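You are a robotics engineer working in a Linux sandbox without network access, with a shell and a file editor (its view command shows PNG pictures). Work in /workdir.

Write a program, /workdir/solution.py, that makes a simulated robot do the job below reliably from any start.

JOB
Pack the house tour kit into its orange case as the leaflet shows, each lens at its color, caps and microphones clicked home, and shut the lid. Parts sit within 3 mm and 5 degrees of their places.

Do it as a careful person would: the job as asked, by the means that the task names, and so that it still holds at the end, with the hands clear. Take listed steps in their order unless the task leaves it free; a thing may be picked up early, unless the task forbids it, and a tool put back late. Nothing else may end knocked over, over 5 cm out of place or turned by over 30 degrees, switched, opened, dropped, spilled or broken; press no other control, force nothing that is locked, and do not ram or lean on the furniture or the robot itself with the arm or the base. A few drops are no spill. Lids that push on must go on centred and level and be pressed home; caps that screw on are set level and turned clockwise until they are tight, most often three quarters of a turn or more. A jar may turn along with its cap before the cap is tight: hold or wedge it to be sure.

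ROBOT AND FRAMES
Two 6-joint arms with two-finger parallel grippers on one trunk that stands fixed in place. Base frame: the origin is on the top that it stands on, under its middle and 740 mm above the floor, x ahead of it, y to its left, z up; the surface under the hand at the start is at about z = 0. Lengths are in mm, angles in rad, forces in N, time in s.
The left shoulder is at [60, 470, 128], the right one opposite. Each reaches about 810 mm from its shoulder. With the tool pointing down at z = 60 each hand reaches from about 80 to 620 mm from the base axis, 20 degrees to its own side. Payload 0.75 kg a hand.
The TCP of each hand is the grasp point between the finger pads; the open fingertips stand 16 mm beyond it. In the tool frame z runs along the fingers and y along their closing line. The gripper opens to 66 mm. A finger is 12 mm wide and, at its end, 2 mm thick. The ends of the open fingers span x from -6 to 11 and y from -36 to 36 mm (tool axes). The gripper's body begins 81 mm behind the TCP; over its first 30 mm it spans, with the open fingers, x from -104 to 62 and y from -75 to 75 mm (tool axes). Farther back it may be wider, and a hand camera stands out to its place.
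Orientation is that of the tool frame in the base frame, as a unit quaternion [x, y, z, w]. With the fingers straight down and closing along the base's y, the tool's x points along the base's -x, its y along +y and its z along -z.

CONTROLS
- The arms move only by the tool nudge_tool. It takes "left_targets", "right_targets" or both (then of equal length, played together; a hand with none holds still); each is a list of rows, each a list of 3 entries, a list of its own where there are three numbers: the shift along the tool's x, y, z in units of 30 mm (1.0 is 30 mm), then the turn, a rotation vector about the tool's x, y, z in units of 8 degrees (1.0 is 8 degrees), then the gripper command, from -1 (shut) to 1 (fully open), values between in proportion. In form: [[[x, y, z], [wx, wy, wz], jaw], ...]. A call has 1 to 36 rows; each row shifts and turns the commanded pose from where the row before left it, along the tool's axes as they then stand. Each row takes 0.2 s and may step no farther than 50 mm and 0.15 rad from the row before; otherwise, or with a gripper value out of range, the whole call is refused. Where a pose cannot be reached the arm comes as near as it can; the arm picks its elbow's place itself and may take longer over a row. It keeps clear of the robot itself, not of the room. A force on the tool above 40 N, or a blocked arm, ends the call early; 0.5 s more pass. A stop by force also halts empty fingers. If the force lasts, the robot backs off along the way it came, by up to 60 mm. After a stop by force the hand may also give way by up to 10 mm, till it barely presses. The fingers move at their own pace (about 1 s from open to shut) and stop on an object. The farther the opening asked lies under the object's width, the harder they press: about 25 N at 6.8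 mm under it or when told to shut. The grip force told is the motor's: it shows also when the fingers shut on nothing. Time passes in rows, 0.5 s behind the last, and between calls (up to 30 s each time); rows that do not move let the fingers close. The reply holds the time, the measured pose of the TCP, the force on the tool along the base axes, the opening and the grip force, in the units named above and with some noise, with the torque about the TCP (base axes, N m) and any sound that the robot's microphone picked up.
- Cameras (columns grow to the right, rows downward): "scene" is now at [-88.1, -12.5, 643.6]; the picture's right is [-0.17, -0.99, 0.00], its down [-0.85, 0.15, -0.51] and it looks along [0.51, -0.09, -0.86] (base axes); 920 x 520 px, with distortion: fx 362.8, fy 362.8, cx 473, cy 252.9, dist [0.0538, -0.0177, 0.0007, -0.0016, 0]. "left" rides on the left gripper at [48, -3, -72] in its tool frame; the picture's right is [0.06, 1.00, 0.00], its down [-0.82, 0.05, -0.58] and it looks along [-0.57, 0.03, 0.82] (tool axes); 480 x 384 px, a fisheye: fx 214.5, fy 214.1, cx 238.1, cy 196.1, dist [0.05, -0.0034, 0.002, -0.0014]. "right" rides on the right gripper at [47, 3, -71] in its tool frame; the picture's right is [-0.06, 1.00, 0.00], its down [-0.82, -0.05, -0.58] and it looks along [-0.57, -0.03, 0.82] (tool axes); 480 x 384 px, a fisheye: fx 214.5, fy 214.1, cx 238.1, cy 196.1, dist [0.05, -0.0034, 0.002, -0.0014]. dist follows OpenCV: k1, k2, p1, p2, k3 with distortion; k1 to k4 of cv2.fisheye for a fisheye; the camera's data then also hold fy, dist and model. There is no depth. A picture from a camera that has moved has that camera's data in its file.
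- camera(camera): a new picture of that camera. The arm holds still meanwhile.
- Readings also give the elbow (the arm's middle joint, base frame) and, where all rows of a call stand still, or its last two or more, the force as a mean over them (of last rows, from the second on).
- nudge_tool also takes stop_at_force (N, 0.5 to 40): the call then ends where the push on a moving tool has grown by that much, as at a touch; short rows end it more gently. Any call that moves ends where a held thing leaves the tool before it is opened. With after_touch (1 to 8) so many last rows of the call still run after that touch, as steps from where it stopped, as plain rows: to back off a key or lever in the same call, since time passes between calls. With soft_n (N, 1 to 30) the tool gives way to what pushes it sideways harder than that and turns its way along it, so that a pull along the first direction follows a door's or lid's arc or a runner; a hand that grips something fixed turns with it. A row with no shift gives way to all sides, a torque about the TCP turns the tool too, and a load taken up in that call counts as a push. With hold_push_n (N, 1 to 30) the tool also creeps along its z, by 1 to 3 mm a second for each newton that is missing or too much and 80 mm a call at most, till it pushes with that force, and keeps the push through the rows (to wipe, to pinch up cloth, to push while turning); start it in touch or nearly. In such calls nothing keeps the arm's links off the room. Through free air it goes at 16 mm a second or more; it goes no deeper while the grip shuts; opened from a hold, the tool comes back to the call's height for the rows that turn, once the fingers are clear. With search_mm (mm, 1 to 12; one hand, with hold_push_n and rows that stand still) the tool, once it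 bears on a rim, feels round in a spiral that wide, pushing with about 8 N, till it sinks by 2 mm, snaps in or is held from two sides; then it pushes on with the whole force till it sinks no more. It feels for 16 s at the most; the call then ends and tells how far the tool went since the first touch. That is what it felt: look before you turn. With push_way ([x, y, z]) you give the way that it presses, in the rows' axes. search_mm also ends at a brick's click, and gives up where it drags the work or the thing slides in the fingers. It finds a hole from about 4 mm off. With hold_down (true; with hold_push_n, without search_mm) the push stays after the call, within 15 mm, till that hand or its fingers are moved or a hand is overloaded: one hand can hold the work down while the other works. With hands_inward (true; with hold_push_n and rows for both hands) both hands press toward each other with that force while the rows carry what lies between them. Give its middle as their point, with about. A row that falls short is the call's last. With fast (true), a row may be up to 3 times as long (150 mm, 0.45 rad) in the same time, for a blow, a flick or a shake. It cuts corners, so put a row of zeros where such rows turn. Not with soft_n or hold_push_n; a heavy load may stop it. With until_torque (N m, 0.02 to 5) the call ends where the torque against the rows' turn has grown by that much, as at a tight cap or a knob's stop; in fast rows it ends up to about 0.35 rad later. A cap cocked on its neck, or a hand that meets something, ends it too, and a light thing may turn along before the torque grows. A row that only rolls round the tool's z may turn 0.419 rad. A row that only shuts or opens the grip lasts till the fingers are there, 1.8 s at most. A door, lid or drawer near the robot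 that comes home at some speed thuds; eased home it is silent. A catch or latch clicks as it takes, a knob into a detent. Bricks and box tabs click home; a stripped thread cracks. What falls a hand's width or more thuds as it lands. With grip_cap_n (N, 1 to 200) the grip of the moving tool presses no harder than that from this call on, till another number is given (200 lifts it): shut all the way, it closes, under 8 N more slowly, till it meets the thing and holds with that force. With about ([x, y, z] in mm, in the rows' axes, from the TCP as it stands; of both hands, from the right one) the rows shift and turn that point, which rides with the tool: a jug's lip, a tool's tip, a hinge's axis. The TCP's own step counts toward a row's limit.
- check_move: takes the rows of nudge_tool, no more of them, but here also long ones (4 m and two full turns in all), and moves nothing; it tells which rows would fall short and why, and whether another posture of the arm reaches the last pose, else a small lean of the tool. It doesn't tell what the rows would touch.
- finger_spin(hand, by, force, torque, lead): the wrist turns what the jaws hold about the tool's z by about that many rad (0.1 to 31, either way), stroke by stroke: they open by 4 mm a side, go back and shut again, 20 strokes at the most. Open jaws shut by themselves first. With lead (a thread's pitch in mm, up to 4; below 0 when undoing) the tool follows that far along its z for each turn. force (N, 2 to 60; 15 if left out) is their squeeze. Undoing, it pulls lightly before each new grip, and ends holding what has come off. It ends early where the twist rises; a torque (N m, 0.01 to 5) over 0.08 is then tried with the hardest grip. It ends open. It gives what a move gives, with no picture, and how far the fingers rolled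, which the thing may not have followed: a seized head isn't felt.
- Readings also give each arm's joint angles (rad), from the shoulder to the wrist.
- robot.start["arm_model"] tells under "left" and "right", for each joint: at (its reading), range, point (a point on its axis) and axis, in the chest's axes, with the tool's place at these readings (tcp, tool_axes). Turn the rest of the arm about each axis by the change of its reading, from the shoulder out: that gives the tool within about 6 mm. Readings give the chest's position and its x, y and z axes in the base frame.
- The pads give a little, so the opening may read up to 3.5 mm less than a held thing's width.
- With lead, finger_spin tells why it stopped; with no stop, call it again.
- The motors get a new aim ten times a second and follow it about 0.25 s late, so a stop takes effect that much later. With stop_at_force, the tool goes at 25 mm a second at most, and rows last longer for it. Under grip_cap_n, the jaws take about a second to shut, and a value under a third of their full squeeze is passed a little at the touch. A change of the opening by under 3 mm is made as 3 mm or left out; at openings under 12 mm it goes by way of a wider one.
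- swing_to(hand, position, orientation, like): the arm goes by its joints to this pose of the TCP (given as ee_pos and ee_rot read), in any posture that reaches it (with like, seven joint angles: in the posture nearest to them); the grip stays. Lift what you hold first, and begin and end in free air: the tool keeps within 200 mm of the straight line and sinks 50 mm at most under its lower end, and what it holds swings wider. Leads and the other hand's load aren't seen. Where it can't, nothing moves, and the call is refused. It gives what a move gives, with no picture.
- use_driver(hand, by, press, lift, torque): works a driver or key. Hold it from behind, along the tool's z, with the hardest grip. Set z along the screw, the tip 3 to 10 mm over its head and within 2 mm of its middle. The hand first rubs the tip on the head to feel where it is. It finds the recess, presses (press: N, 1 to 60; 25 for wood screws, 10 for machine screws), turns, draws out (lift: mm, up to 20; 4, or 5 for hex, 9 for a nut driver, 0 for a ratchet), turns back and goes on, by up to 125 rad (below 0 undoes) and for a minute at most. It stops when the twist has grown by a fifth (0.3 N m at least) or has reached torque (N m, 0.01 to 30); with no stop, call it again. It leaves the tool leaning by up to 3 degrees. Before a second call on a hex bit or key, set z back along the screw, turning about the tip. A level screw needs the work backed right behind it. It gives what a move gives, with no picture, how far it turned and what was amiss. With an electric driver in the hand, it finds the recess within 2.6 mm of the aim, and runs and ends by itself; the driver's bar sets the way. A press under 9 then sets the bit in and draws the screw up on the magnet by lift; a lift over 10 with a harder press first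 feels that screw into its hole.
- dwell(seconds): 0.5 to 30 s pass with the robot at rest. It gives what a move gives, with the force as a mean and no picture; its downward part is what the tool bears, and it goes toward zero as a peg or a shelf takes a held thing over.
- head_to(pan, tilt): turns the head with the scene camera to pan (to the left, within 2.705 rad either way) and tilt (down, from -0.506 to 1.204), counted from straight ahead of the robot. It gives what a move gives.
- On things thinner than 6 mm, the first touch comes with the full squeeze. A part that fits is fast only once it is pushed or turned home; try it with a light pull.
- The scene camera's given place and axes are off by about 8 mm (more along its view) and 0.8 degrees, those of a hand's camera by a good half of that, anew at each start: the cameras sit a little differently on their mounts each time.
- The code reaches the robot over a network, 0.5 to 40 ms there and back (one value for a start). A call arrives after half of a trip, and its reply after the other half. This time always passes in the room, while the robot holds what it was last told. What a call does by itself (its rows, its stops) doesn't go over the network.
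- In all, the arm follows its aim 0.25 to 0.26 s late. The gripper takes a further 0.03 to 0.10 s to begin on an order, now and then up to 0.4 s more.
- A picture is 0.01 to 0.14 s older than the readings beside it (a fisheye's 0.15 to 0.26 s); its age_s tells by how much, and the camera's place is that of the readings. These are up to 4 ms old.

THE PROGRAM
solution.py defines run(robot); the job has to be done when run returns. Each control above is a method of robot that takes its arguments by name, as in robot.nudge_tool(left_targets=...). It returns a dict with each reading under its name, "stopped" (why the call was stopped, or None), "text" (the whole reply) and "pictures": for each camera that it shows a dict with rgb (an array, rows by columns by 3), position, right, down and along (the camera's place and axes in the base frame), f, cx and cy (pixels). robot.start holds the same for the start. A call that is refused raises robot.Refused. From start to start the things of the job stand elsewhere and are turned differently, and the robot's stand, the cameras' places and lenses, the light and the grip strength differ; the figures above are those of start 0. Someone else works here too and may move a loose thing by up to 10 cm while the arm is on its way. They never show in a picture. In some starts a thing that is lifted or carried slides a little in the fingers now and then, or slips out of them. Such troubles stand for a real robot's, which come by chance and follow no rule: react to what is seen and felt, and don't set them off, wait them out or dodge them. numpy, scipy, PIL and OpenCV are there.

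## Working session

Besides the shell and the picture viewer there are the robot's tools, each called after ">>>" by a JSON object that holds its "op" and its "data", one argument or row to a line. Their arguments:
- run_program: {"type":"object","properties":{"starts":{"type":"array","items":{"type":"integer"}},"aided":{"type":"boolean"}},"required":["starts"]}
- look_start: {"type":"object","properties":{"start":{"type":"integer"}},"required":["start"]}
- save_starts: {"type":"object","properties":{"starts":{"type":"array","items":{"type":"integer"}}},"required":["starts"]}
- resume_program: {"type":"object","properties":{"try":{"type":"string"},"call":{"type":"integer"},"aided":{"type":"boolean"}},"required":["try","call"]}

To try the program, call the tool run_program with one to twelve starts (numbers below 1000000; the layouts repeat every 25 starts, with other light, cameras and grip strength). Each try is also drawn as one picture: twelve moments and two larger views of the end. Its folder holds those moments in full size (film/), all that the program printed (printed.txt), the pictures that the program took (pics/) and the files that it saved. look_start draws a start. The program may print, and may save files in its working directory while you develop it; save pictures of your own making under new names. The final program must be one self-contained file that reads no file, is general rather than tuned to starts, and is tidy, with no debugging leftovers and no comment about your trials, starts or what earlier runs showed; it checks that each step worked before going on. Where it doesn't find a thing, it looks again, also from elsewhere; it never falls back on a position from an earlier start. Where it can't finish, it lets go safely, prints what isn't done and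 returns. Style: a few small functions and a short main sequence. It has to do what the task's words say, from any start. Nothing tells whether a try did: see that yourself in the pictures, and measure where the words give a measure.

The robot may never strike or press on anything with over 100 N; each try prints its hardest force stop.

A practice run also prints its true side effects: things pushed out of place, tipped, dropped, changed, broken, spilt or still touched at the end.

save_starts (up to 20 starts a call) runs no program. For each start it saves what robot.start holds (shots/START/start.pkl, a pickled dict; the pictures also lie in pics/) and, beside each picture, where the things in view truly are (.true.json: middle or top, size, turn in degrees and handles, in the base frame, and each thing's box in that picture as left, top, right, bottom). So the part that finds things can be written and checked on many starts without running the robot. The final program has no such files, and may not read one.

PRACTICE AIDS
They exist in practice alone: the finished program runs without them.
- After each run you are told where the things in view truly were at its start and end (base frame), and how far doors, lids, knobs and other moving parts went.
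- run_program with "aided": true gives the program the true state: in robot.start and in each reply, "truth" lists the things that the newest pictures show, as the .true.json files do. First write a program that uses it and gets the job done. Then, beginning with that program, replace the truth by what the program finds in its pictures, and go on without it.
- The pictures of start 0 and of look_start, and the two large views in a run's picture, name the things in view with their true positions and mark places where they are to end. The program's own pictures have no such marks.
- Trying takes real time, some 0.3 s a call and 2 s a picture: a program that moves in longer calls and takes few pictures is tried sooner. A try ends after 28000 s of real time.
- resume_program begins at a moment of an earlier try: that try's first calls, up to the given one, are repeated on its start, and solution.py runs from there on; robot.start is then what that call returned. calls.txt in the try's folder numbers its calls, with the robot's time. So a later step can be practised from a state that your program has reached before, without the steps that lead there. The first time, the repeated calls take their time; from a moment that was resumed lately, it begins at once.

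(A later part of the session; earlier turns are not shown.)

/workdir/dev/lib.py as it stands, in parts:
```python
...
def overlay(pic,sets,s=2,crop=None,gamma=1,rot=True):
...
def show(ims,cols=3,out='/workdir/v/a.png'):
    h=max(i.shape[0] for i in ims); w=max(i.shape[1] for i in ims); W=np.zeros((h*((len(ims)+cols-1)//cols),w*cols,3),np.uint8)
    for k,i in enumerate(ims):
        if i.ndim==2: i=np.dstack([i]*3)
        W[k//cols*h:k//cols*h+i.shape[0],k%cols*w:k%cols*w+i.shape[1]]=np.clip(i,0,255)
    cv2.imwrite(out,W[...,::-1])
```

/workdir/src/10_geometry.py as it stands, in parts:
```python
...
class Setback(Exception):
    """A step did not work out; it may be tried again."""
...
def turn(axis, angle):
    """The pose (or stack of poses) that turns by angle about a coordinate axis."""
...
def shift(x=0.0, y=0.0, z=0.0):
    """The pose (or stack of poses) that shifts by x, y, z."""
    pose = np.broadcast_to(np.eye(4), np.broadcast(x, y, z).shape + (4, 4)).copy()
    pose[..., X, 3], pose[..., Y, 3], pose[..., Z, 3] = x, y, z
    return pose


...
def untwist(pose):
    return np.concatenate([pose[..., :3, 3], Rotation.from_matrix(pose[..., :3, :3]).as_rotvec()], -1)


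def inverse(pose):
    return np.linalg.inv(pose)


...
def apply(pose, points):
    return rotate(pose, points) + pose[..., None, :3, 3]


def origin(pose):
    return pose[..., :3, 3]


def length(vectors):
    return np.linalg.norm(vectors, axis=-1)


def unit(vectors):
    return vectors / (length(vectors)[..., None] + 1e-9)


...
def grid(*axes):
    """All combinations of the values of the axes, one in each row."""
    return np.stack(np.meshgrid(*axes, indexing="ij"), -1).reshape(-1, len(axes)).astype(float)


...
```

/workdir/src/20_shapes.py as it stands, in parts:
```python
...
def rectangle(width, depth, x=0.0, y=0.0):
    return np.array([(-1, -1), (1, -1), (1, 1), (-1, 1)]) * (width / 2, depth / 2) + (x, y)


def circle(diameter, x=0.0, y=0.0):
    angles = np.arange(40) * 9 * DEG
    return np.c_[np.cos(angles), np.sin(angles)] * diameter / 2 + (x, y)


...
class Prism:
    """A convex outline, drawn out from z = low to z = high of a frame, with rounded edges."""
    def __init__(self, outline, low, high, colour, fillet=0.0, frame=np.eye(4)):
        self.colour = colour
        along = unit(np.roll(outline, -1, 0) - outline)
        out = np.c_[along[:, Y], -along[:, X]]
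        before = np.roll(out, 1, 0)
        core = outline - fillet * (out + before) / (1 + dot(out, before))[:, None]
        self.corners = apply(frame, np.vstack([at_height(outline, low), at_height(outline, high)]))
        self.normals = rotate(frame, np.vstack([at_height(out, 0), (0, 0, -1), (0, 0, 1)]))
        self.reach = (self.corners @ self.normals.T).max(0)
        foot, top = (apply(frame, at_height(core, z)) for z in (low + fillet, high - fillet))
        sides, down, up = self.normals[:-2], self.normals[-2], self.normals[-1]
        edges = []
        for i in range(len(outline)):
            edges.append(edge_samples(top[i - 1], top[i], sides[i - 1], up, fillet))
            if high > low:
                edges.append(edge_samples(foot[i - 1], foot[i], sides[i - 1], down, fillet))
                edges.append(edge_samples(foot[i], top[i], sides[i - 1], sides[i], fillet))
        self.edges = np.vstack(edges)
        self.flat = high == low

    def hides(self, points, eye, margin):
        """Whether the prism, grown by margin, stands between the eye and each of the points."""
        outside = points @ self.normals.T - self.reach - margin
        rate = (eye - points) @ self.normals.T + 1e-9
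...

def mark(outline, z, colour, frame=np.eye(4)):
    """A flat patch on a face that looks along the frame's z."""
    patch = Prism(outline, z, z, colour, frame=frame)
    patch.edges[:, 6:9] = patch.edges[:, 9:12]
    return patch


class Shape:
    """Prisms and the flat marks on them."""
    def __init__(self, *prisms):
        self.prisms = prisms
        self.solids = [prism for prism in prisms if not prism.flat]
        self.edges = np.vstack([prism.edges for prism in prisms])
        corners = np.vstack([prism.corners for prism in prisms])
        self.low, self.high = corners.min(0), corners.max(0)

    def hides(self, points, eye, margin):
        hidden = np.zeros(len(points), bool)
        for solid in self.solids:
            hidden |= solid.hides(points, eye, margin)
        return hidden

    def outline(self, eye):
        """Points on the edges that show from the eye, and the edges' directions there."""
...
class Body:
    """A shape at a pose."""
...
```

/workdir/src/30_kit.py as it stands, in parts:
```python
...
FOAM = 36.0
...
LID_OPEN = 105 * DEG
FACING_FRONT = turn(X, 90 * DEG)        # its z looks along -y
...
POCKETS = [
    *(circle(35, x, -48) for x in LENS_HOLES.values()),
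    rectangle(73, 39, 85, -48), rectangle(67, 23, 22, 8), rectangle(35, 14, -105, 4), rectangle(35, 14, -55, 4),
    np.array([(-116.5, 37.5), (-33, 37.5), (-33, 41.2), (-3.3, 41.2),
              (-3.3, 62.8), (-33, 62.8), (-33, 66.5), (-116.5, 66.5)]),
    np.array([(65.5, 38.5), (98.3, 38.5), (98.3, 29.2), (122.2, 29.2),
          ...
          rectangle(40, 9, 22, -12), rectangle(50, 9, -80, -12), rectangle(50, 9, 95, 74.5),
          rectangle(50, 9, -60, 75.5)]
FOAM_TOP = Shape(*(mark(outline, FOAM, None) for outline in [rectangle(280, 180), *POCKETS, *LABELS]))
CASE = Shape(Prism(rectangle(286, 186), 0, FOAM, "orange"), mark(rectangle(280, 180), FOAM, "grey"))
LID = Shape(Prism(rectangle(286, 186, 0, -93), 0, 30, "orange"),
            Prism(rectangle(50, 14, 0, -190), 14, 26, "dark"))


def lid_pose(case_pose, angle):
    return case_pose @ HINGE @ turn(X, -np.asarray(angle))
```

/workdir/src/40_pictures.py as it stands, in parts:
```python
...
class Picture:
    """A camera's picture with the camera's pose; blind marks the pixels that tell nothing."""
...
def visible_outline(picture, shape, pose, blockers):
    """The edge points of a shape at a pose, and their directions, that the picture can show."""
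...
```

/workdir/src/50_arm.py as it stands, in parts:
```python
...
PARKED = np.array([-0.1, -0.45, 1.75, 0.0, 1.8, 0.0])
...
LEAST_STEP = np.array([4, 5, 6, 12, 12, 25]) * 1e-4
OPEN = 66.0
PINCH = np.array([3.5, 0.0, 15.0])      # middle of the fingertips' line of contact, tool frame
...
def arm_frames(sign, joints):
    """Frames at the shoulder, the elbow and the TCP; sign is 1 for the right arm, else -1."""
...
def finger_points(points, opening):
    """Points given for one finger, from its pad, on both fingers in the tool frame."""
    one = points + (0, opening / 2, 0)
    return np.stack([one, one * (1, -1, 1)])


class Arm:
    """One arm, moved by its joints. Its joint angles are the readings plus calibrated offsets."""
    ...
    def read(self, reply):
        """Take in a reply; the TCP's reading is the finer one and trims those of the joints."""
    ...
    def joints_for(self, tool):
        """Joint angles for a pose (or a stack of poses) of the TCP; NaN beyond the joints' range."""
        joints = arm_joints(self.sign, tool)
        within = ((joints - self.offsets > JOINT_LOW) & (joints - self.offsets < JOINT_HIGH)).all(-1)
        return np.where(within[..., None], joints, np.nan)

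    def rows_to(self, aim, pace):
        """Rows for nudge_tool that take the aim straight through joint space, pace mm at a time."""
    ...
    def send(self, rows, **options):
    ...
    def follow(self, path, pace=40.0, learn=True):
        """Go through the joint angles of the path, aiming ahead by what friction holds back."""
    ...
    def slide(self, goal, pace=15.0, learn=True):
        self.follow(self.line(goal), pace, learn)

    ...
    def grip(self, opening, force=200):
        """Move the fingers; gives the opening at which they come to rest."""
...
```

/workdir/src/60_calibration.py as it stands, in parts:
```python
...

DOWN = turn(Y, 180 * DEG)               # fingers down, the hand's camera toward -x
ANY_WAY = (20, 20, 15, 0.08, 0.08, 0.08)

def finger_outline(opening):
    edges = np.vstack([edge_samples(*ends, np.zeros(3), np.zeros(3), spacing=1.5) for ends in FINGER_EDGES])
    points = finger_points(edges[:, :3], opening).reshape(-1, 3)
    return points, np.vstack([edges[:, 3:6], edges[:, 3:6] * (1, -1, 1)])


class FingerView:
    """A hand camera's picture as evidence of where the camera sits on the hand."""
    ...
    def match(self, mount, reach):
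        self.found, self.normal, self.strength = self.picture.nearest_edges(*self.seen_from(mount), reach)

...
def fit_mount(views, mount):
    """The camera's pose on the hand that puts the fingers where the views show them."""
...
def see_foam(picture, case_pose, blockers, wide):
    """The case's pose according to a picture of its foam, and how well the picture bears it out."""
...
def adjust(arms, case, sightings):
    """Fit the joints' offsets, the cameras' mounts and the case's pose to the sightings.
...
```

```bash
cd /workdir && python3 - <<'E'
s=open('src/30_kit.py').read()
s=s.replace("rectangle(50, 9, -60, 75.5)","rectangle(50, 9, -75, 75)").replace("[rectangle(280, 180), *POCKETS","[rectangle(279.6, 179.6), *POCKETS")
s=s.replace('''LID = Shape(Prism(rectangle(286, 186, 0, -93), 0, 30, "orange"),
            Prism(rectangle(50, 14, 0, -190), 14, 26, "dark"))
''','''LID = Shape(Prism(rectangle(286, 186, 0, -93), 27, 30, "orange"),
            *(Prism(rectangle(3, 186, x, -93), 0, 27, "orange") for x in (-141.5, 141.5)),
            *(Prism(rectangle(280, 3, 0, y), 0, 27, "orange") for y in (-1.5, -184.5)),
            Prism(rectangle(50, 14, 0, -192), 14, 26, "dark"))
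LEAFLET = Shape(Prism(rectangle(420, 297, 0, 148.5), -60, 0, "white", frame=turn(X, 63 * DEG)),
                Prism(rectangle(3000, 100, 0, 243), 0, 900, None))      # with the wall behind it

LENS_HEIGHTS = {"blue": 34, "green": 30, "red": 42}
LENSES = {colour: Shape(Prism(circle(34), 0, height, "dark", 0.5), mark(circle(30), height, colour),
                        mark(circle(21), height, "dark"))
          for colour, height in LENS_HEIGHTS.items()}
CAP = Shape(Prism(circle(39), 0, 12, "dark", 0.5))
BATTERY = Shape(Prism(rectangle(34, 13), 0, 40, "yellow", 1.2))
LIGHT = Shape(Prism(rectangle(66, 22), 0, 42, "dark", 1.2), mark(rectangle(60, 36, 0, 21), 11, "white", FACING_FRONT))
CAMERA = Shape(Prism(rectangle(58, 26), 0, 42, "teal", 1.2),
               Prism(circle(23, 15, 21), 13, 22, "dark", frame=FACING_FRONT), mark(circle(8, -18, 0), 42, "red"))
TRIPOD = Shape(Prism(rectangle(82, 28), 0, 28, "dark", 1.2),
               Prism(circle(20, 0, 14), 41, 68, None, frame=turn(Z, 90 * DEG) @ FACING_FRONT))
CHARGER = Shape(Prism(rectangle(72, 38), 0, 26, "white", 1.2),
                *(mark(rectangle(25, 15, x), 26, None) for x in (-17, 17)))
MIC = Shape(Prism(rectangle(24, 14), 0, 28, "dark", 1.0), mark(circle(4.5, 0, 22), 7, "cyan", FACING_FRONT))
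''')
open('src/30_kit.py','w').write(s)
s=open('src/20_shapes.py').read()
s=s.replace('''        self.flat = high == low
''','''        self.flat = high == low
        near, far = np.r_[outline.min(0), low], np.r_[outline.max(0), high]
        self.middle, self.half = frame @ shift(*(near + far) / 2), (far - near) / 2
        self.radius = self.half[X] if len(outline) > 8 else 0.0
''')
s=s.replace('''def mark(outline''','''def balls_in(low, high, radius):
    """Balls (x, y, z, radius) that fill a box."""
    axes = [np.linspace(a + radius, b - radius, 1 + int(np.ceil((b - a - 2 * radius) / (1.4 * radius))))
            for a, b in zip(low, high)]
    return grid(*axes, [radius])


def mark(outline''')
s=s.replace('''        self.low, self.high = corners.min(0), corners.max(0)
''','''        self.corners, self.low, self.high = corners, corners.min(0), corners.max(0)
''')
open('src/20_shapes.py','w').write(s)
E
cat > src/55_room.py <<'E'
# ---------------------------------------------------------------- keeping clear

def robot_balls(opening):
    """Balls (x, y, z, radius) round the upper arm, the forearm and the hand, each in its frame."""
    finger = []
    for back in (1, 4, 8, 13, 19, 26, 35, 46, 60, 75):
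        radius = 1.2 + 0.2 * back
        for x in np.linspace(-2.2 - 0.37 * back + radius, 9.6 + 0.2 * back - radius, 4 if back < 15 else 2):
            finger.append((x, 1.2 + 0.27 * back, 16.5 - back, radius))
    finger = np.array(finger)
    fingers = np.c_[finger_points(finger[:, :3], opening).reshape(-1, 3), np.tile(finger[:, 3], 2)]
    hand = [fingers, balls_in((-33, -79, -113), (33, 79, -79), 17), balls_in((-108, -23, -127), (-20, 23, -79), 23),
            [(47, 0, -82, 22), (0, 0, -130, 48), (0, 0, -165, 48), (0, 0, -200, 48)]]
    return grid([0], [0], (190, 245, 300), [50]), grid([0], [0], np.arange(0, 251, 50), [45]), np.vstack(hand)


def held_balls(part, hold):
    """Balls along the edges of a part that is held at the pose hold in the tool frame."""
    return np.c_[apply(hold, part.shape.edges[::5, :3]), np.full(len(part.shape.edges[::5]), 1.0)]


class Obstacles:
    """The solids of some bodies, and the table, as rounded boxes."""

    def __init__(self, bodies):
        solids = [(body.pose @ solid.middle, solid) for body in bodies for solid in body.shape.solids]
        self.frames = inverse(np.array([middle for middle, _ in solids]))
        self.radii = np.array([solid.radius for _, solid in solids])
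        self.halves = np.array([solid.half for _, solid in solids]) - np.outer(self.radii, (1, 1, 0))

    def distances(self, points, chosen=slice(None)):
        beyond = np.maximum(abs(apply(self.frames[chosen], points)) - self.halves[chosen, None], 0)
        sideways = np.maximum(np.hypot(beyond[..., X], beyond[..., Y]) - self.radii[chosen, None], 0)
        return np.hypot(sideways, beyond[..., Z])

    def gaps(self, frames, balls):
        """How far the balls stay clear with their frame at each of the poses (up to 60 mm)."""
        middle = balls[:, :3].mean(0, keepdims=True)
        extent = (length(balls[:, :3] - middle) + balls[:, 3]).max()
        near = self.distances(apply(frames, middle)[:, 0]).min(1) < extent + 60
        centres = apply(frames, balls[:, :3])
        nearest = self.distances(centres.reshape(-1, 3), near).min(0, initial=1e3).reshape(centres.shape[:2])
        return np.minimum((np.minimum(nearest, centres[..., Z]) - balls[:, 3]).min(1), 60)

    def arm_gaps(self, arm, joints, opening, load=None):
        """How far an arm, and the balls of its load, stay clear in each of the postures."""
        frames = arm_frames(arm.sign, joints)
        groups = list(zip(frames, robot_balls(opening))) + ([] if load is None else [(frames[2], load)])
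        return np.min([self.gaps(*group) for group in groups], 0)


MAST = Body("mast", Shape(Prism(circle(96), 0, 25, None), Prism(circle(70), 0, 700, None)), np.eye(4))
ARM_FOOT = Shape(Prism(circle(200), 0, 22, None), Prism(circle(150), 0, 170, None),
                 Prism(rectangle(150, 130, -130), 0, 80, None))
FIXED = [MAST, *(Body("arm's foot", ARM_FOOT, shift(60, y)) for y in (-470, 470))]
PARKED_ARM = Shape(Prism(rectangle(520, 170, 100), 230, 560, None))


def waypoints(arm, joints):
    """Postures above this one, and drawn back from it, that a way round things may lead through."""
    tool = arm_frames(arm.sign, joints)[2]
    lifted = arm.joints_for(shift(z=np.array([20, 45, 80, 130, 190])) @ tool)
    drawn_back = [np.r_[joints[0], posture, joints[5]] for posture in
                  ((0.2, 1.45, 0, 1.4), (0.0, 1.3, 0, 1.75), (-0.2, 1.9, 0, 1.4), PARKED[1:5])]
    halfway = [(joints + posture) / 2 for posture in drawn_back]
    return [joints, *lifted[~np.isnan(lifted).any(1)], *halfway, *drawn_back]


def effort(joints, others):
    """Roughly how far (mm) the hand travels between postures."""
    return length((others - joints) * (400, 400, 300, 150, 150, 50))


def find_way(arm, goal, obstacles, margin, load=None):
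    """Joint angles that lead to the goal margin clear of the obstacles, less near the two ends."""
    start = arm.joints
    at_ends = obstacles.arm_gaps(arm, np.array([start, goal]), arm.opening, load)
    checked = {}

    def is_clear(one, other):
        key = one.tobytes() + other.tobytes()
        if key not in checked:
            postures = np.linspace(one, other, 2 + int(effort(one, other) / 14))
            tips = origin(arm_frames(arm.sign, np.vstack([postures, start, goal]))[2])
            needed = (at_ends - 2 + 0.15 * length(tips[:-2, None] - tips[-2:])).min(1).clip(None, margin)
            checked[key] = (obstacles.arm_gaps(arm, postures, arm.opening, load) >= needed).all()
        return checked[key]

    pairs = itertools.product(waypoints(arm, start), waypoints(arm, goal))
    for one, other in sorted(pairs, key=lambda p: effort(start, p[0]) + effort(*p) + effort(p[1], goal)):
        if is_clear(start, one) and is_clear(other, goal) and is_clear(one, other):
            return [posture for posture in (one, other) if posture is not start and posture is not goal] + [goal]
    raise Setback(f"no free way for the {arm.side} arm")


def leaning_hands(leans):
    """Orientations of the tool: every spin about its own axis, at these leans to every side."""
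    lean, side, spin = grid(np.array(leans) * DEG, np.arange(0, 360, 30) * DEG, np.arange(0, 360, 30) * DEG).T
    distinct = (lean > 0) | (side == 0)
    return (turn(Z, side) @ turn(Y, lean) @ turn(Z, spin) @ DOWN)[distinct]


def lean_of(tool):
    return np.arccos(-tool[..., Z, Z].clip(-1, 1))
E
python3 - <<'E'
s=open('/workdir/src/60_calibration.py').read()
s=s.replace('DOWN = turn(Y, 180 * DEG)               # fingers down, the hand\'s camera toward -x\n','')
open('/workdir/src/60_calibration.py','w').write(s)
s=open('/workdir/src/50_arm.py').read()
s=s.replace('OPEN = 66.0','DOWN = turn(Y, 180 * DEG)               # fingers down, the hand\'s camera toward -x\nOPEN = 66.0')
open('/workdir/src/50_arm.py','w').write(s)
E
cat > src/70_bench.py <<'E'
# ---------------------------------------------------------------- the bench: what is where

class Bench:
    """The robot, and all that is known of the things round it."""

    def __init__(self, robot):
        self.robot = robot
        self.arms = [Arm(robot, "left"), Arm(robot, "right")]
        self.case, self.leaflet = Body("case", CASE), Body("leaflet", LEAFLET)
        self.lid_angle = LID_OPEN
        self.parts = []

    @property
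    def lid(self):
        return Body("lid", LID, lid_pose(self.case.pose, self.lid_angle))

    def bodies(self, without=()):
        things = [*FIXED, self.case, self.lid, self.leaflet, *self.parts]
        return [thing for thing in things if thing.pose is not None and thing.name not in without]

    def obstacles(self, arm, without=()):
        other = Body("other arm", PARKED_ARM, shift(60, 470 * arm.sign))
        return Obstacles([*self.bodies(without), other])

    def park(self, arm):
        if effort(arm.joints, PARKED) > 40:
            arm.follow(find_way(arm, PARKED, self.obstacles(arm), 35))

    def travel(self, arm, goal, margin=25):
        """Take an empty hand to a posture, with the other arm out of the way."""
        self.park(self.arms[arm is self.arms[0]])
        arm.follow(find_way(arm, goal, self.obstacles(arm), margin))

    def viewpoints(self, arm, point, distances, leans, margin, cost):
        """Postures, cheapest first, in which the hand's camera has a free view of a point."""
        tools = shift(*point) @ leaning_hands(leans)[:, None] @ shift(-25, 0, -np.array(distances, float))
        tools = tools.reshape(-1, 4, 4)
        joints = arm.joints_for(tools)
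        costs = cost(tools, joints)
        obstacles = self.obstacles(arm)
        screens = [body for body in self.bodies() if body.shape.high[Z] > 100 or body.name == "lid"]
        for i in np.argsort(costs)[:np.isfinite(costs).sum()]:
            eye = origin(tools[i] @ arm.mount)
            if (obstacles.arm_gaps(arm, joints[[i]], OPEN)[0] >= margin
                    and not any(body.hides(np.array([point]), eye, 5)[0] for body in screens)):
                yield costs[i], joints[i]

    def calibrate(self):
        """Look at the foam from several sides with each hand, and calibrate the arms by it."""
        sightings = []
        for arm in self.arms:
            visited, views = [], []
            for attempt in range(10):
                def cost(tools, joints):
                    if not visited:
                        return lean_of(tools) * 300 + effort(arm.joints, joints) / 5
                    novelty = np.min([length((joints - old) * (6, 4, 4, 2, 2, 1)) for old in visited], 0)
                    return effort(arm.joints, joints) / 400 - novelty

                spot = origin(self.case.pose @ shift((0, -50, 50)[attempt % 3], -10, FOAM))
                choices = self.viewpoints(arm, spot, (90, 140, 190) if views else (170, 210), (0, 15, 30),
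                                          30 if len(views) > 1 else 45, cost)
                _, goal = next(choices, (None, None))
                if goal is None:
                    continue
                self.travel(arm, goal, 30 if len(views) > 1 else 45)
                visited.append(goal)
                if not views:
                    arm.mount = fit_mount([FingerView(arm.look(), arm.opening)], arm.mount)
                picture = arm.look()
                pose, share = see_foam(picture, self.case.pose, [self.lid], wide=True)
                if share > 0.7:
                    views.append(FingerView(picture, arm.opening))
                    views[-1].match(arm.mount, 3)
                    sightings.append((arm, arm.readings, inverse(picture.pose) @ pose, views[-1]))
                    worst = adjust(self.arms, self.case, sightings)
                    print(arm.side, round(share, 2), round(worst, 1), np.round(arm.offsets / DEG, 2))
                if len(views) == 6:
                    break
E
cat > dev/hooks.py <<'E'

# ---------------------------------------------------------------- dev hooks
import pickle, time, traceback, sys
np.set_printoptions(precision=2, suppress=True, linewidth=200)
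LOG = []
class Tap:
    def __init__(s, robot):
        s.r = robot; s.start = robot.start; s.Refused = robot.Refused; s.n = 0; s.truth = robot.start.get('truth'); s.t = 0; s.last = None
    def __getattr__(s, name):
        f = getattr(s.r, name)
        def call(**k):
            d = f(**k); s.n += 1; s.last = d
            if d.get('truth'): s.truth = d['truth']
            s.t = d.get('t', s.t)
            LOG.append(dict(kind='call', n=s.n, name=name, args={a: (len(b) if 'targets' in a else b) for a, b in k.items()}, reply={a: b for a, b in d.items() if a != 'pictures'}))
            return d
        return call
_look = Arm.look
def look(arm):
    p = _look(arm); shot = arm.robot.last['pictures'][arm.side]; p.n = arm.robot.n
    LOG.append(dict(kind='pic', n=p.n, side=arm.side, shot={k: v for k, v in shot.items() if k != 'rgb'}, pose=p.pose, tool=arm.tool, readings=arm.readings, offsets=arm.offsets, mount=arm.mount, opening=arm.opening, tag=TAG[0], truth=arm.robot.last.get('truth')))
    return p
Arm.look = look
TAG = ['']
def dump(): pickle.dump(LOG, open('log.pkl', 'wb'))
def truth_pose(t):
    return shift(*t['centre'][:2]) @ turn(Z, t['yaw'] * DEG)
SHAPES = {'blue lens': LENSES['blue'], 'green lens': LENSES['green'], 'red lens': LENSES['red'], 'microphone charger': CHARGER, 'camera battery': BATTERY, 'video light': LIGHT, 'tour camera': CAMERA, 'folded tripod': TRIPOD, 'lens cap': CAP, 'clip microphone': MIC}
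def part_pose(t):
    T = truth_pose(t); sh = SHAPES[t['name']]; c = (sh.low + sh.high) / 2
    if t['tilt'] > 45: return T @ shift(z=t['centre'][2]) @ turn(X, -90 * DEG) @ shift(*-c)
    return T @ shift(-c[0], -c[1], t['foot_top_z'][0])
def from_truth(bench, things):
    bench.leaflet.pose = shift(400, 330) @ turn(Z, -90 * DEG)
    for i, t in enumerate(things):
        if t['name'] == 'orange kit case': bench.case.pose = truth_pose(t)
        elif t['name'] == 'leaflet': bench.leaflet.pose = truth_pose(t) @ shift(0, -96)
        elif t['name'] in SHAPES: bench.parts.append(Body(f"{t['name']} {i}", SHAPES[t['name']], part_pose(t)))
E
cat > build.py <<'E'
import sys,glob
s='\n\n'.join(open(f).read() for f in sorted(glob.glob('/workdir/src/*.py')))
for f in sys.argv[1:]: s+='\n\n'+open('/workdir/dev/'+f+'.py').read()
open('/workdir/solution.py','w').write(s); compile(s,'solution.py','exec'); print(len(s.splitlines()),'lines')
E
cat > dev/x1.py <<'E'
def run(robot):
    robot = Tap(robot); b = Bench(robot); t0 = time.time()
    try:
        from_truth(b, robot.start['truth']); b.leaflet.pose = shift(609-96, 386) @ turn(Z, -91*DEG)
        TAG[0] = 'cal'; b.calibrate(); print('cal', robot.n, robot.t, time.time() - t0, origin(b.case.pose))
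        seen = set()
        for p in b.parts:
            kind = p.name.rsplit(' ', 1)[0]
            if kind in seen: continue
            seen.add(kind); c = apply(p.pose, p.shape.corners).mean(0); arm = b.arms[int(c[1] < 0)]; eyes = []; TAG[0] = p.name
            for k in range(3 if 'lens' in kind else 4):
                def cost(tools, joints):
                    e = unit(origin(tools @ arm.mount) - c)
                    return effort(arm.joints, joints) / 1500 - (np.min([length(e - o) for o in eyes], 0) if eyes else -lean_of(tools))
                _, q = next(b.viewpoints(arm, c, (55, 80), (0, 25, 45), 12, cost), (0, None))
                if q is None: print('no view', p.name); break
                b.travel(arm, q); eyes.append(unit(arm.look().eye - c))
        for arm in b.arms:
          for spot in ((0, -192, 20), (-120*-arm.sign, -150, 15)):
            c = apply(b.lid.pose, np.array([spot], float))[0]; eyes = []; TAG[0] = 'lid'
            for k in range(2):
                def cost(tools, joints):
                    e = unit(origin(tools @ arm.mount) - c)
                    return effort(arm.joints, joints) / 1500 - (np.min([length(e - o) for o in eyes], 0) if eyes else -lean_of(tools))
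                _, q = next(b.viewpoints(arm, c + (0, 0, 16), (60, 90), (0, 25, 45, 65), 25, cost), (0, None))
                if q is None: print('no view lid'); break
                b.travel(arm, q); eyes.append(unit(arm.look().eye - c))
        LOG.append(dict(kind='state', case=b.case.pose))
        # settling and contact on a free spot
        arm = b.arms[1]; T = shift(330, -460, 60) @ turn(Z, 0.3) @ DOWN; b.travel(arm, arm.joints_for(T)); arm.grip(0)
        rng = np.random.default_rng(0)
        for k in range(8):
            G = shift(*rng.normal(0, 1.2, 2), -8 if k < 3 else 0) @ T; T = G; out = []
            for i in range(4):
                arm.slide(G); e = untwist(inverse(G) @ arm.tool); out.append(f"{e[:3].round(1)} {length(e[3:])/DEG:.2f}")
            print('settle', *out)
        print('lead', arm.lead * 1000)
        for z in (24, 20, 18, 16, 14, 12, 10, 8, 5, 0):
            G = shift(z=z - T[2, 3]) @ T
            if z >= 20: arm.slide(G)
            else: arm.send(arm.rows_to(arm.aim + arm.joints_for(G) - arm.joints_for(P), 10) + arm.rows_to(arm.aim, 1) * 2)
            P = G; print('z', z, origin(arm.tool) - (T[0, 3], T[1, 3], 0), arm.force, (arm.aim - arm.readings) * 1000)
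        arm.slide(T, learn=False); print('up', origin(arm.tool) - origin(T))
        print(robot.n, robot.t, time.time() - t0)
    except Exception: traceback.print_exc(file=sys.stdout)
    dump()
E
python3 build.py hooks x1
```

```text
924 lines
```

>>> {"op": "run_program", "data": {
  "starts": [27],
  "aided": true
}}

```text
start 27: the program ran to its end; ended at 344 s after 169 calls; force stops 1, the hardest at 45 N; side effects: none; picture: runs/012_start27/film.png
truly, at the start (base frame, mm): orange kit case middle [284.0, 29.0, 18.0], turned -111.0 degrees; blue lens middle [148.0, 247.0, 17.0], turned 83.0 degrees; green lens middle [124.0, 320.0, 15.0], turned -80.0 degrees; red lens middle [230.0, 246.0, 21.0], turned -144.0 degrees; microphone charger middle [35.0, -102.0, 13.0], turned -2.0 degrees; camera battery middle [399.0, -184.0, 20.0], turned -149.0 degrees; camera battery middle [303.0, -188.0, 20.0], turned 71.0 degrees; video light middle [360.0, -361.0, 21.0], turned 22.0 degrees; tour camera middle [511.0, -314.0, 21.0], turned -95.0 degrees; folded tripod middle [430.0, 314.0, 14.0], turned -77.0 degrees; lens cap middle [348.0, 255.0, 6.0], turned -86.0 degrees; lens cap middle [338.0, 318.0, 6.0], turned 96.0 degrees; lens cap middle [408.0, 418.0, 6.0], turned -166.0 degrees; clip microphone middle [265.0, -246.0, 7.0], turned 136.0 degrees; clip microphone middle [173.0, -303.0, 7.0], turned -8.0 degrees; leaflet middle [609.0, 386.0, 133.0], turned -91.0 degrees
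truly, at the end (base frame, mm): orange kit case middle [284.0, 29.0, 18.0], turned -111.0 degrees; blue lens middle [148.0, 247.0, 17.0], turned 83.0 degrees; green lens middle [124.0, 320.0, 15.0], turned -80.0 degrees; red lens middle [230.0, 246.0, 21.0], turned -144.0 degrees; microphone charger middle [35.0, -102.0, 13.0], turned -2.0 degrees; camera battery middle [399.0, -184.0, 20.0], turned -149.0 degrees; camera battery middle [303.0, -188.0, 20.0], turned 71.0 degrees; video light middle [360.0, -361.0, 21.0], turned 22.0 degrees; tour camera middle [511.0, -314.0, 21.0], turned -95.0 degrees; folded tripod middle [430.0, 314.0, 14.0], turned -77.0 degrees; lens cap middle [348.0, 255.0, 6.0], turned -86.0 degrees; lens cap middle [338.0, 318.0, 6.0], turned 96.0 degrees; lens cap middle [408.0, 418.0, 6.0], turned -166.0 degrees; clip microphone middle [265.0, -246.0, 7.0], turned 136.0 degrees; clip microphone middle [173.0, -303.0, 7.0], turned -8.0 degrees; leaflet middle [609.0, 386.0, 133.0], turned -91.0 degrees
truly, parts that move: kit case lid turns from 0 (shut) to 105 (open) degrees: 105 at the start, 105 to 105 on the way, 105 at the end
27  3.43]
left 0.95 25.1 [-0.11 -0.63  0.85  4.85 -0.11  0.28]
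left 0.91 26.2 [-0.02 -0.52  0.31  4.04  0.84 -0.97]
left 0.91 26.2 [ 0.07 -0.88  0.88  4.55  0.76  1.64]
right 0.87 26.8 [-0.19 -1.42  0.78  4.73 -0.21  1.23]
right 0.85 27.0 [-1.13 -1.29  1.01  5.67 -1.38 -0.84]
right 0.93 28.1 [-1.36 -0.43 -0.06  5.55 -0.99 -1.05]
right 0.92 27.7 [-1.43 -0.42 -0.13  5.57 -0.99 -1.54]
right 0.94 29.6 [-1.3  -0.71  0.45  5.7  -1.35 -1.87]
right 0.91 27.6 [-1.43 -0.63  0.31  5.76 -1.34 -1.51]
cal 34 88.3 129.15188002586365 [285.39  34.61   0.  ]
settle [-1.3  1.8  0.1] 1.42 [1.5 0.3 1.5] 0.46 [-1.6 -0.4 -3.9] 0.90 [-0.5 -0.   0.4] 0.17
settle [-1.1 -0.3 -0.9] 0.26 [0.7 0.  0.8] 0.45 [-1.  -0.8 -0.6] 0.53 [-0.7  2.5 -0. ] 0.82
settle [0.9 0.5 0.7] 0.29 [-1.3 -0.5 -0.4] 0.46 [1.5 0.2 0.9] 0.63 [-0.9 -0.5 -0.1] 0.49
settle [ 1.  -1.1  0. ] 0.16 [0.6 0.6 0. ] 0.56 [-0.2 -0.5  0.1] 0.83 [-0.5 -0.3  0.1] 0.20
settle [0.7 0.8 0. ] 0.35 [-0.4 -0.1 -0.2] 0.32 [-0.7 -0.3 -0. ] 0.23 [ 0.4 -0.6 -0.1] 0.60
settle [-0.8  1.2 -0.2] 0.41 [-0.2 -0.1 -0.2] 0.46 [ 0.8 -0.8  0.7] 0.41 [-1.5  1.1 -0.8] 0.63
settle [-1.  -1.2 -0.9] 0.38 [-0.1  0.5 -0.3] 0.08 [ 0.1 -0.4  0. ] 0.22 [ 0.  -0.5  0.1] 0.23
settle [-0.3  0.1  0.3] 0.38 [-1.4 -0.4 -0.5] 0.28 [0.3 0.1 0.3] 0.25 [-0.5 -0.3  0.6] 0.23
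lead [[ -9.62 -12.59  -7.42  -1.77  -5.18 -14.54]
 [ -1.62   5.29   7.18   4.49   1.98  -3.79]]
z 24 [ 0.95 -0.45 23.89] [0.2 0.7 1.9] [-6.64  3.6   8.76  2.34 -2.84 -4.57]
z 20 [ 0.14  0.24 20.24] [ 0.1 -0.2  0.9] [ 1.78  4.71  8.51 -4.22 -2.19  1.59]
z 18 [ 0.69  0.12 18.06] [ 0.6 -0.3  5.5] [ 2.17  3.28  9.4  -4.03 -0.51  1.59]
z 16 [ 0.67  0.12 18.04] [-0.5  0.1 13.5] [ 2.19  9.04 11.52 -4.04 -8.21  1.59]
z 14 [ 0.63  0.11 17.9 ] [-6.1  0.  22.1] [  2.24  14.88  13.01  -4.05 -14.8    1.59]
z 12 [ 0.56  0.1  17.9 ] [-10.4  -0.2  30.7] [  2.23  21.08  14.68  -3.99 -22.16   1.59]
Traceback (most recent call last):
  File "solution.py", line 919, in run
    else: arm.send(arm.rows_to(arm.aim + arm.joints_for(G) - arm.joints_for(P), 10) + arm.rows_to(arm.aim, 1) * 2)
          ~~~~~~~~^^^^^^^^^^^^^^^^^^^^^^^^^^^^^^^^^^^^^^^^^^^^^^^^^^^^^^^^^^^^^^^^^^^^^^^^^^^^^^^^^^^^^^^^^^^^^^^^
  File "solution.py", line 492, in send
    raise Setback(f"the {self.side} arm was stopped: {reply['stopped']}")
<run_path>.Setback: the right arm was stopped: stopped in row 2 (right hand): the force on the tool passed its limit at 45 N (the readings are from after the stop); the commanded pose is now the measured one
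```

```bash
cd /workdir; head -8 runs/012_start27/printed.txt; cat >> dev/lib.py <<'E'
from PIL import Image
def load(run):
    run=glob.glob(f'/workdir/runs/{run}*')[0]; L=pickle.load(open(run+'/log.pkl','rb'))
    for l in L: l['run']=run
    return L
class _R:
    def camera(s,camera): return {'pictures':{camera:s.c}}
def arm_of(l):
    a=Arm.__new__(Arm); a.robot=_R(); a.side=l['side']; a.sign=1 if a.side=='right' else -1
    for k in ('readings','offsets','mount','opening'): setattr(a,k,l[k])
    a.robot.c=dict(l['shot'],rgb=np.array(Image.open(f"{l['run']}/pics/{l['n']:03d}_{l['side']}.png").convert('RGB'))); return a
def pic_of(l): return arm_of(l).look()
E
cat > /tmp/t.py <<'E'
exec(open('/workdir/dev/lib.py').read())
L=load('012'); ims=[]; C=shift(284,29)@turn(Z,-111*DEG)
for l in L:
    if l['kind']=='pic' and l['tag']=='cal':
        a=arm_of(l); a.offsets=np.zeros(6); p=a.look(); T,g=see_foam(p,C,[Body('lid',LID,lid_pose(C,LID_OPEN))],True)
        print(l['n'],l['side'],l['readings'],untwist(inverse(C)@T)*[1,1,1,57,57,57],round(g,2),untwist(inverse(Picture(a.robot.c).pose)@p.pose)*[1,1,1,57,57,57],l['shot']['age_s'])
        ims.append(overlay(p,[visible_outline(p,FOAM_TOP,T,[])[0],apply(a.tool,finger_outline(l['opening'])[0])],1))
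show(ims[1:7]+ims[8:],4)
print([ (l['n'],l['args'],l['reply'].get('t')) for l in L if l['kind']=='call'][:16])
E
python3 /tmp/t.py
```

```text
left 0.9 1.4 [-0.13 -0.14 -0.05  3.62  0.85  0.48]
left 0.91 14.6 [ 0.    0.12 -0.49  4.17  1.6   3.25]
left 0.96 22.6 [ 0.03 -0.12 -0.14  3.88  1.27  3.43]
left 0.95 25.1 [-0.11 -0.63  0.85  4.85 -0.11  0.28]
left 0.91 26.2 [-0.02 -0.52  0.31  4.04  0.84 -0.97]
left 0.91 26.2 [ 0.07 -0.88  0.88  4.55  0.76  1.64]
right 0.87 26.8 [-0.19 -1.42  0.78  4.73 -0.21  1.23]
right 0.85 27.0 [-1.13 -1.29  1.01  5.67 -1.38 -0.84]
3 left [ 1.08  0.43  1.07 -0.01  1.66  2.12] [-1.57 16.41 -2.34  3.54  2.54 -1.43] 0.9 [-0.54  0.82  0.39  0.13 -0.02  0.09] 0.235
4 left [ 1.08  0.43  1.07 -0.01  1.66  2.12] [-5.86 13.57 -1.9   3.03  2.47 -1.67] 0.9 [2.7  1.57 1.45 0.44 0.3  0.66] 0.248Traceback (most recent call last):
  File "/tmp/t.py", line 5, in <module>
    a=arm_of(l); a.offsets=np.zeros(6); p=a.look(); T,g=see_foam(p,C,[Body('lid',LID,lid_pose(C,LID_OPEN))],True)
  File "<string>", line 29, in arm_of
    fp = builtins.open(filename, "rb")
FileNotFoundError: [Errno 2] No such file or directory: '/workdir/runs/012_start27/pics/006_left.png'
```

View /workdir/v/a.png

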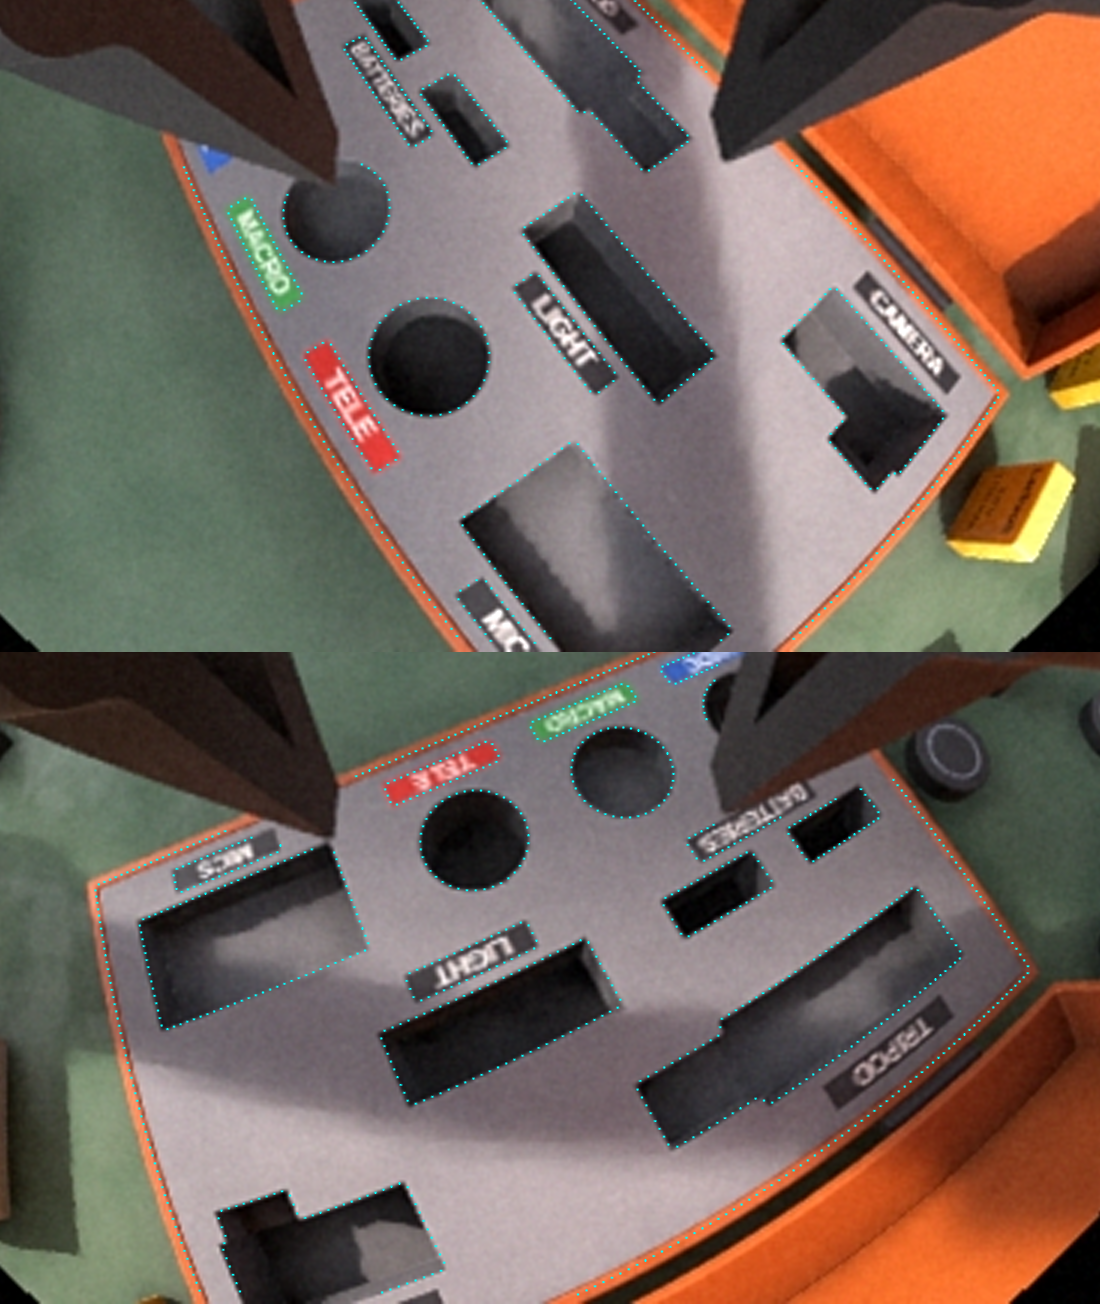

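```bash
cd /workdir && ls runs/012_start27/pics | grep png | tr '\n' ' '; ls runs/012_start27; head -12 runs/012_start27/calls.txt | cut -c1-150; tail -3 runs/012_start27/printed.txt | cut -c1-100; ls -l --time-style=full-iso runs/012_start27 runs/012_start27/pics | head -30
```

```text
000_left.png 000_right.png 000_scene.png 003_left.png 004_left.png 008_left.png 010_left.png 013_left.png 016_left.png 019_left.png 023_right.png 024_right.png 028_right.png 029_right.png 033_right.png 037_right.png 040_right.png 042_right.png 045_right.png 049_left.png 052_left.png 054_left.png 057_left.png 059_left.png 062_left.png 064_left.png 067_left.png 069_left.png 073_right.png 075_right.png 078_right.png 080_right.png 082_right.png 085_right.png 087_right.png 089_right.png 092_right.png 094_right.png 097_right.png 099_right.png 101_right.png 104_right.png 106_right.png 108_right.png 112_left.png 114_left.png 117_left.png 119_left.png 121_left.png 123_left.png 126_left.png 129_right.png 132_right.png 134_right.png 136_right.png 140_left.png 142_left.png 145_left.png 147_left.png 151_right.png 153_right.png 155_right.png 157_right.png calls.txt
film
film.png
log.pkl
pics
printed.txt
solution.py
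1 1.5 s nudge_tool
2 5.0 s nudge_tool
3 5.0 s camera
4 5.2 s camera
5 13.2 s nudge_tool
6 13.2 s camera
7 15.6 s nudge_tool
8 15.6 s camera
9 19.6 s nudge_tool
10 19.6 s camera
11 27.7 s nudge_tool
12 27.7 s camera
  File "solution.py", line 492, in send
    raise Setback(f"the {self.side} arm was stopped: {reply['stopped']}")
<run_path>.Setback: the right arm was stopped: stopped in row 2 (right hand): the force on the tool 
runs/012_start27:
total 2148
-rw-r--r-- 1 agent agent    3498 1970-01-01 00:00:00.000000000 +0000 calls.txt
drwxr-xr-x 2 agent agent    4096 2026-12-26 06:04:03.909643336 +0000 film
-rw-r--r-- 1 agent agent 1447841 1970-01-01 00:00:00.000000000 +0000 film.png
-rw-r--r-- 1 agent agent  683307 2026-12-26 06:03:42.057642415 +0000 log.pkl
drwxr-xr-x 2 agent agent    4096 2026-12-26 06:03:01.183615476 +0000 pics
-rw-r--r-- 1 agent agent    2647 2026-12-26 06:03:42.053642414 +0000 printed.txt
-rw-r--r-- 1 agent agent   45390 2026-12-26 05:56:11.825938051 +0000 solution.py

runs/012_start27/pics:
total 18052
-rw-r--r-- 1 agent agent    267 1970-01-01 00:00:00.000000000 +0000 000_left.json
-rw-r--r-- 1 agent agent 289945 1970-01-01 00:00:00.000000000 +0000 000_left.png
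-rw-r--r-- 1 agent agent    271 1970-01-01 00:00:00.000000000 +0000 000_right.json
-rw-r--r-- 1 agent agent 267763 1970-01-01 00:00:00.000000000 +0000 000_right.png
-rw-r--r-- 1 agent agent    267 1970-01-01 00:00:00.000000000 +0000 000_scene.json
-rw-r--r-- 1 agent agent 647676 1970-01-01 00:00:00.000000000 +0000 000_scene.png
-rw-r--r-- 1 agent agent    266 1970-01-01 00:00:00.000000000 +0000 003_left.json
-rw-r--r-- 1 agent agent 290345 1970-01-01 00:00:00.000000000 +0000 003_left.png
-rw-r--r-- 1 agent agent    267 1970-01-01 00:00:00.000000000 +0000 004_left.json
-rw-r--r-- 1 agent agent 290229 1970-01-01 00:00:00.000000000 +0000 004_left.png
-rw-r--r-- 1 agent agent    269 1970-01-01 00:00:00.000000000 +0000 008_left.json
-rw-r--r-- 1 agent agent 283527 1970-01-01 00:00:00.000000000 +0000 008_left.png
-rw-r--r-- 1 agent agent    271 1970-01-01 00:00:00.000000000 +0000 010_left.json
-rw-r--r-- 1 agent agent 289515 1970-01-01 00:00:00.000000000 +0000 010_left.png
-rw-r--r-- 1 agent agent    270 1970-01-01 00:00:00.000000000 +0000 013_left.json
-rw-r--r-- 1 agent agent 283769 1970-01-01 00:00:00.000000000 +0000 013_left.png
-rw-r--r-- 1 agent agent    269 1970-01-01 00:00:00.000000000 +0000 016_left.json
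-rw-r--r-- 1 agent agent 296257 1970-01-01 00:00:00.000000000 +0000 016_left.png
```

```bash
cd /workdir && python3 - <<'E'
s=open('dev/lib.py').read()
s=s.replace("    for l in L: l['run']=run\n    return L","    for l in L: l['run']=run\n    return [l for l in L if l['kind']!='pic' or 'png' in l or os.path.exists(f\"{run}/pics/{l['n']:03d}_{l['side']}.png\")]")
s=s.replace("rgb=np.array(Image","rgb=cv2.imdecode(l['png'],1) if 'png' in l else np.array(Image")
open('dev/lib.py','w').write(s)
s=open('dev/hooks.py').read()
s=s.replace("kind='pic', n=p.n,","kind='pic', n=p.n, png=cv2.imencode('.png', np.asarray(shot['rgb']))[1],")
s=s.replace("d = f(**k); s.n += 1","t0 = time.time(); d = f(**k); s.n += 1").replace("name=name, args","name=name, real=time.time() - t0, args")
open('dev/hooks.py','w').write(s)
E
python3 /tmp/t.py
```

```text
3 left [ 1.08  0.43  1.07 -0.01  1.66  2.12] [-1.57 16.41 -2.34  3.54  2.54 -1.43] 0.9 [-0.54  0.82  0.39  0.13 -0.02  0.09] 0.235
4 left [ 1.08  0.43  1.07 -0.01  1.66  2.12] [-5.86 13.57 -1.9   3.03  2.47 -1.67] 0.9 [2.7  1.57 1.45 0.44 0.3  0.66] 0.248
8 left [ 0.94  0.54  1.25  0.45  1.4  -2.86] [ 29.35   2.3  -10.4    1.46   0.2   -0.73] 0.29 [1.81 1.33 0.95 0.58 0.35 0.33] 0.249
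10 left [ 1.17  1.01  0.32 -0.02  2.06 -0.97] [ 29.93  30.48 -18.54   3.43  -0.39  -5.56] 0.29 [2.32 1.24 1.04 0.59 0.38 0.36] 0.23
28 right [ 1.03  0.76  0.49  0.18  1.94 -2.55] [17.55  6.52  8.68  0.8  -0.46  4.86] 0.32 [ 0.24 -0.36 -2.46  0.26 -0.21 -0.36] 0.223
[(1, {'right_targets': 5}, 1.5), (2, {'left_targets': 14}, 5.0), (3, {'camera': 'left'}, None), (4, {'camera': 'left'}, None), (5, {'left_targets': 35}, 13.2), (6, {'camera': 'left'}, None), (7, {'left_targets': 7}, 15.6), (8, {'camera': 'left'}, None), (9, {'left_targets': 15}, 19.6), (10, {'camera': 'left'}, None), (11, {'left_targets': 35}, 27.7), (12, {'camera': 'left'}, None), (13, {'left_targets': 20}, 32.9), (14, {'camera': 'left'}, None), (15, {'left_targets': 18}, 37.7), (16, {'right_targets': 21}, 42.4)]
```

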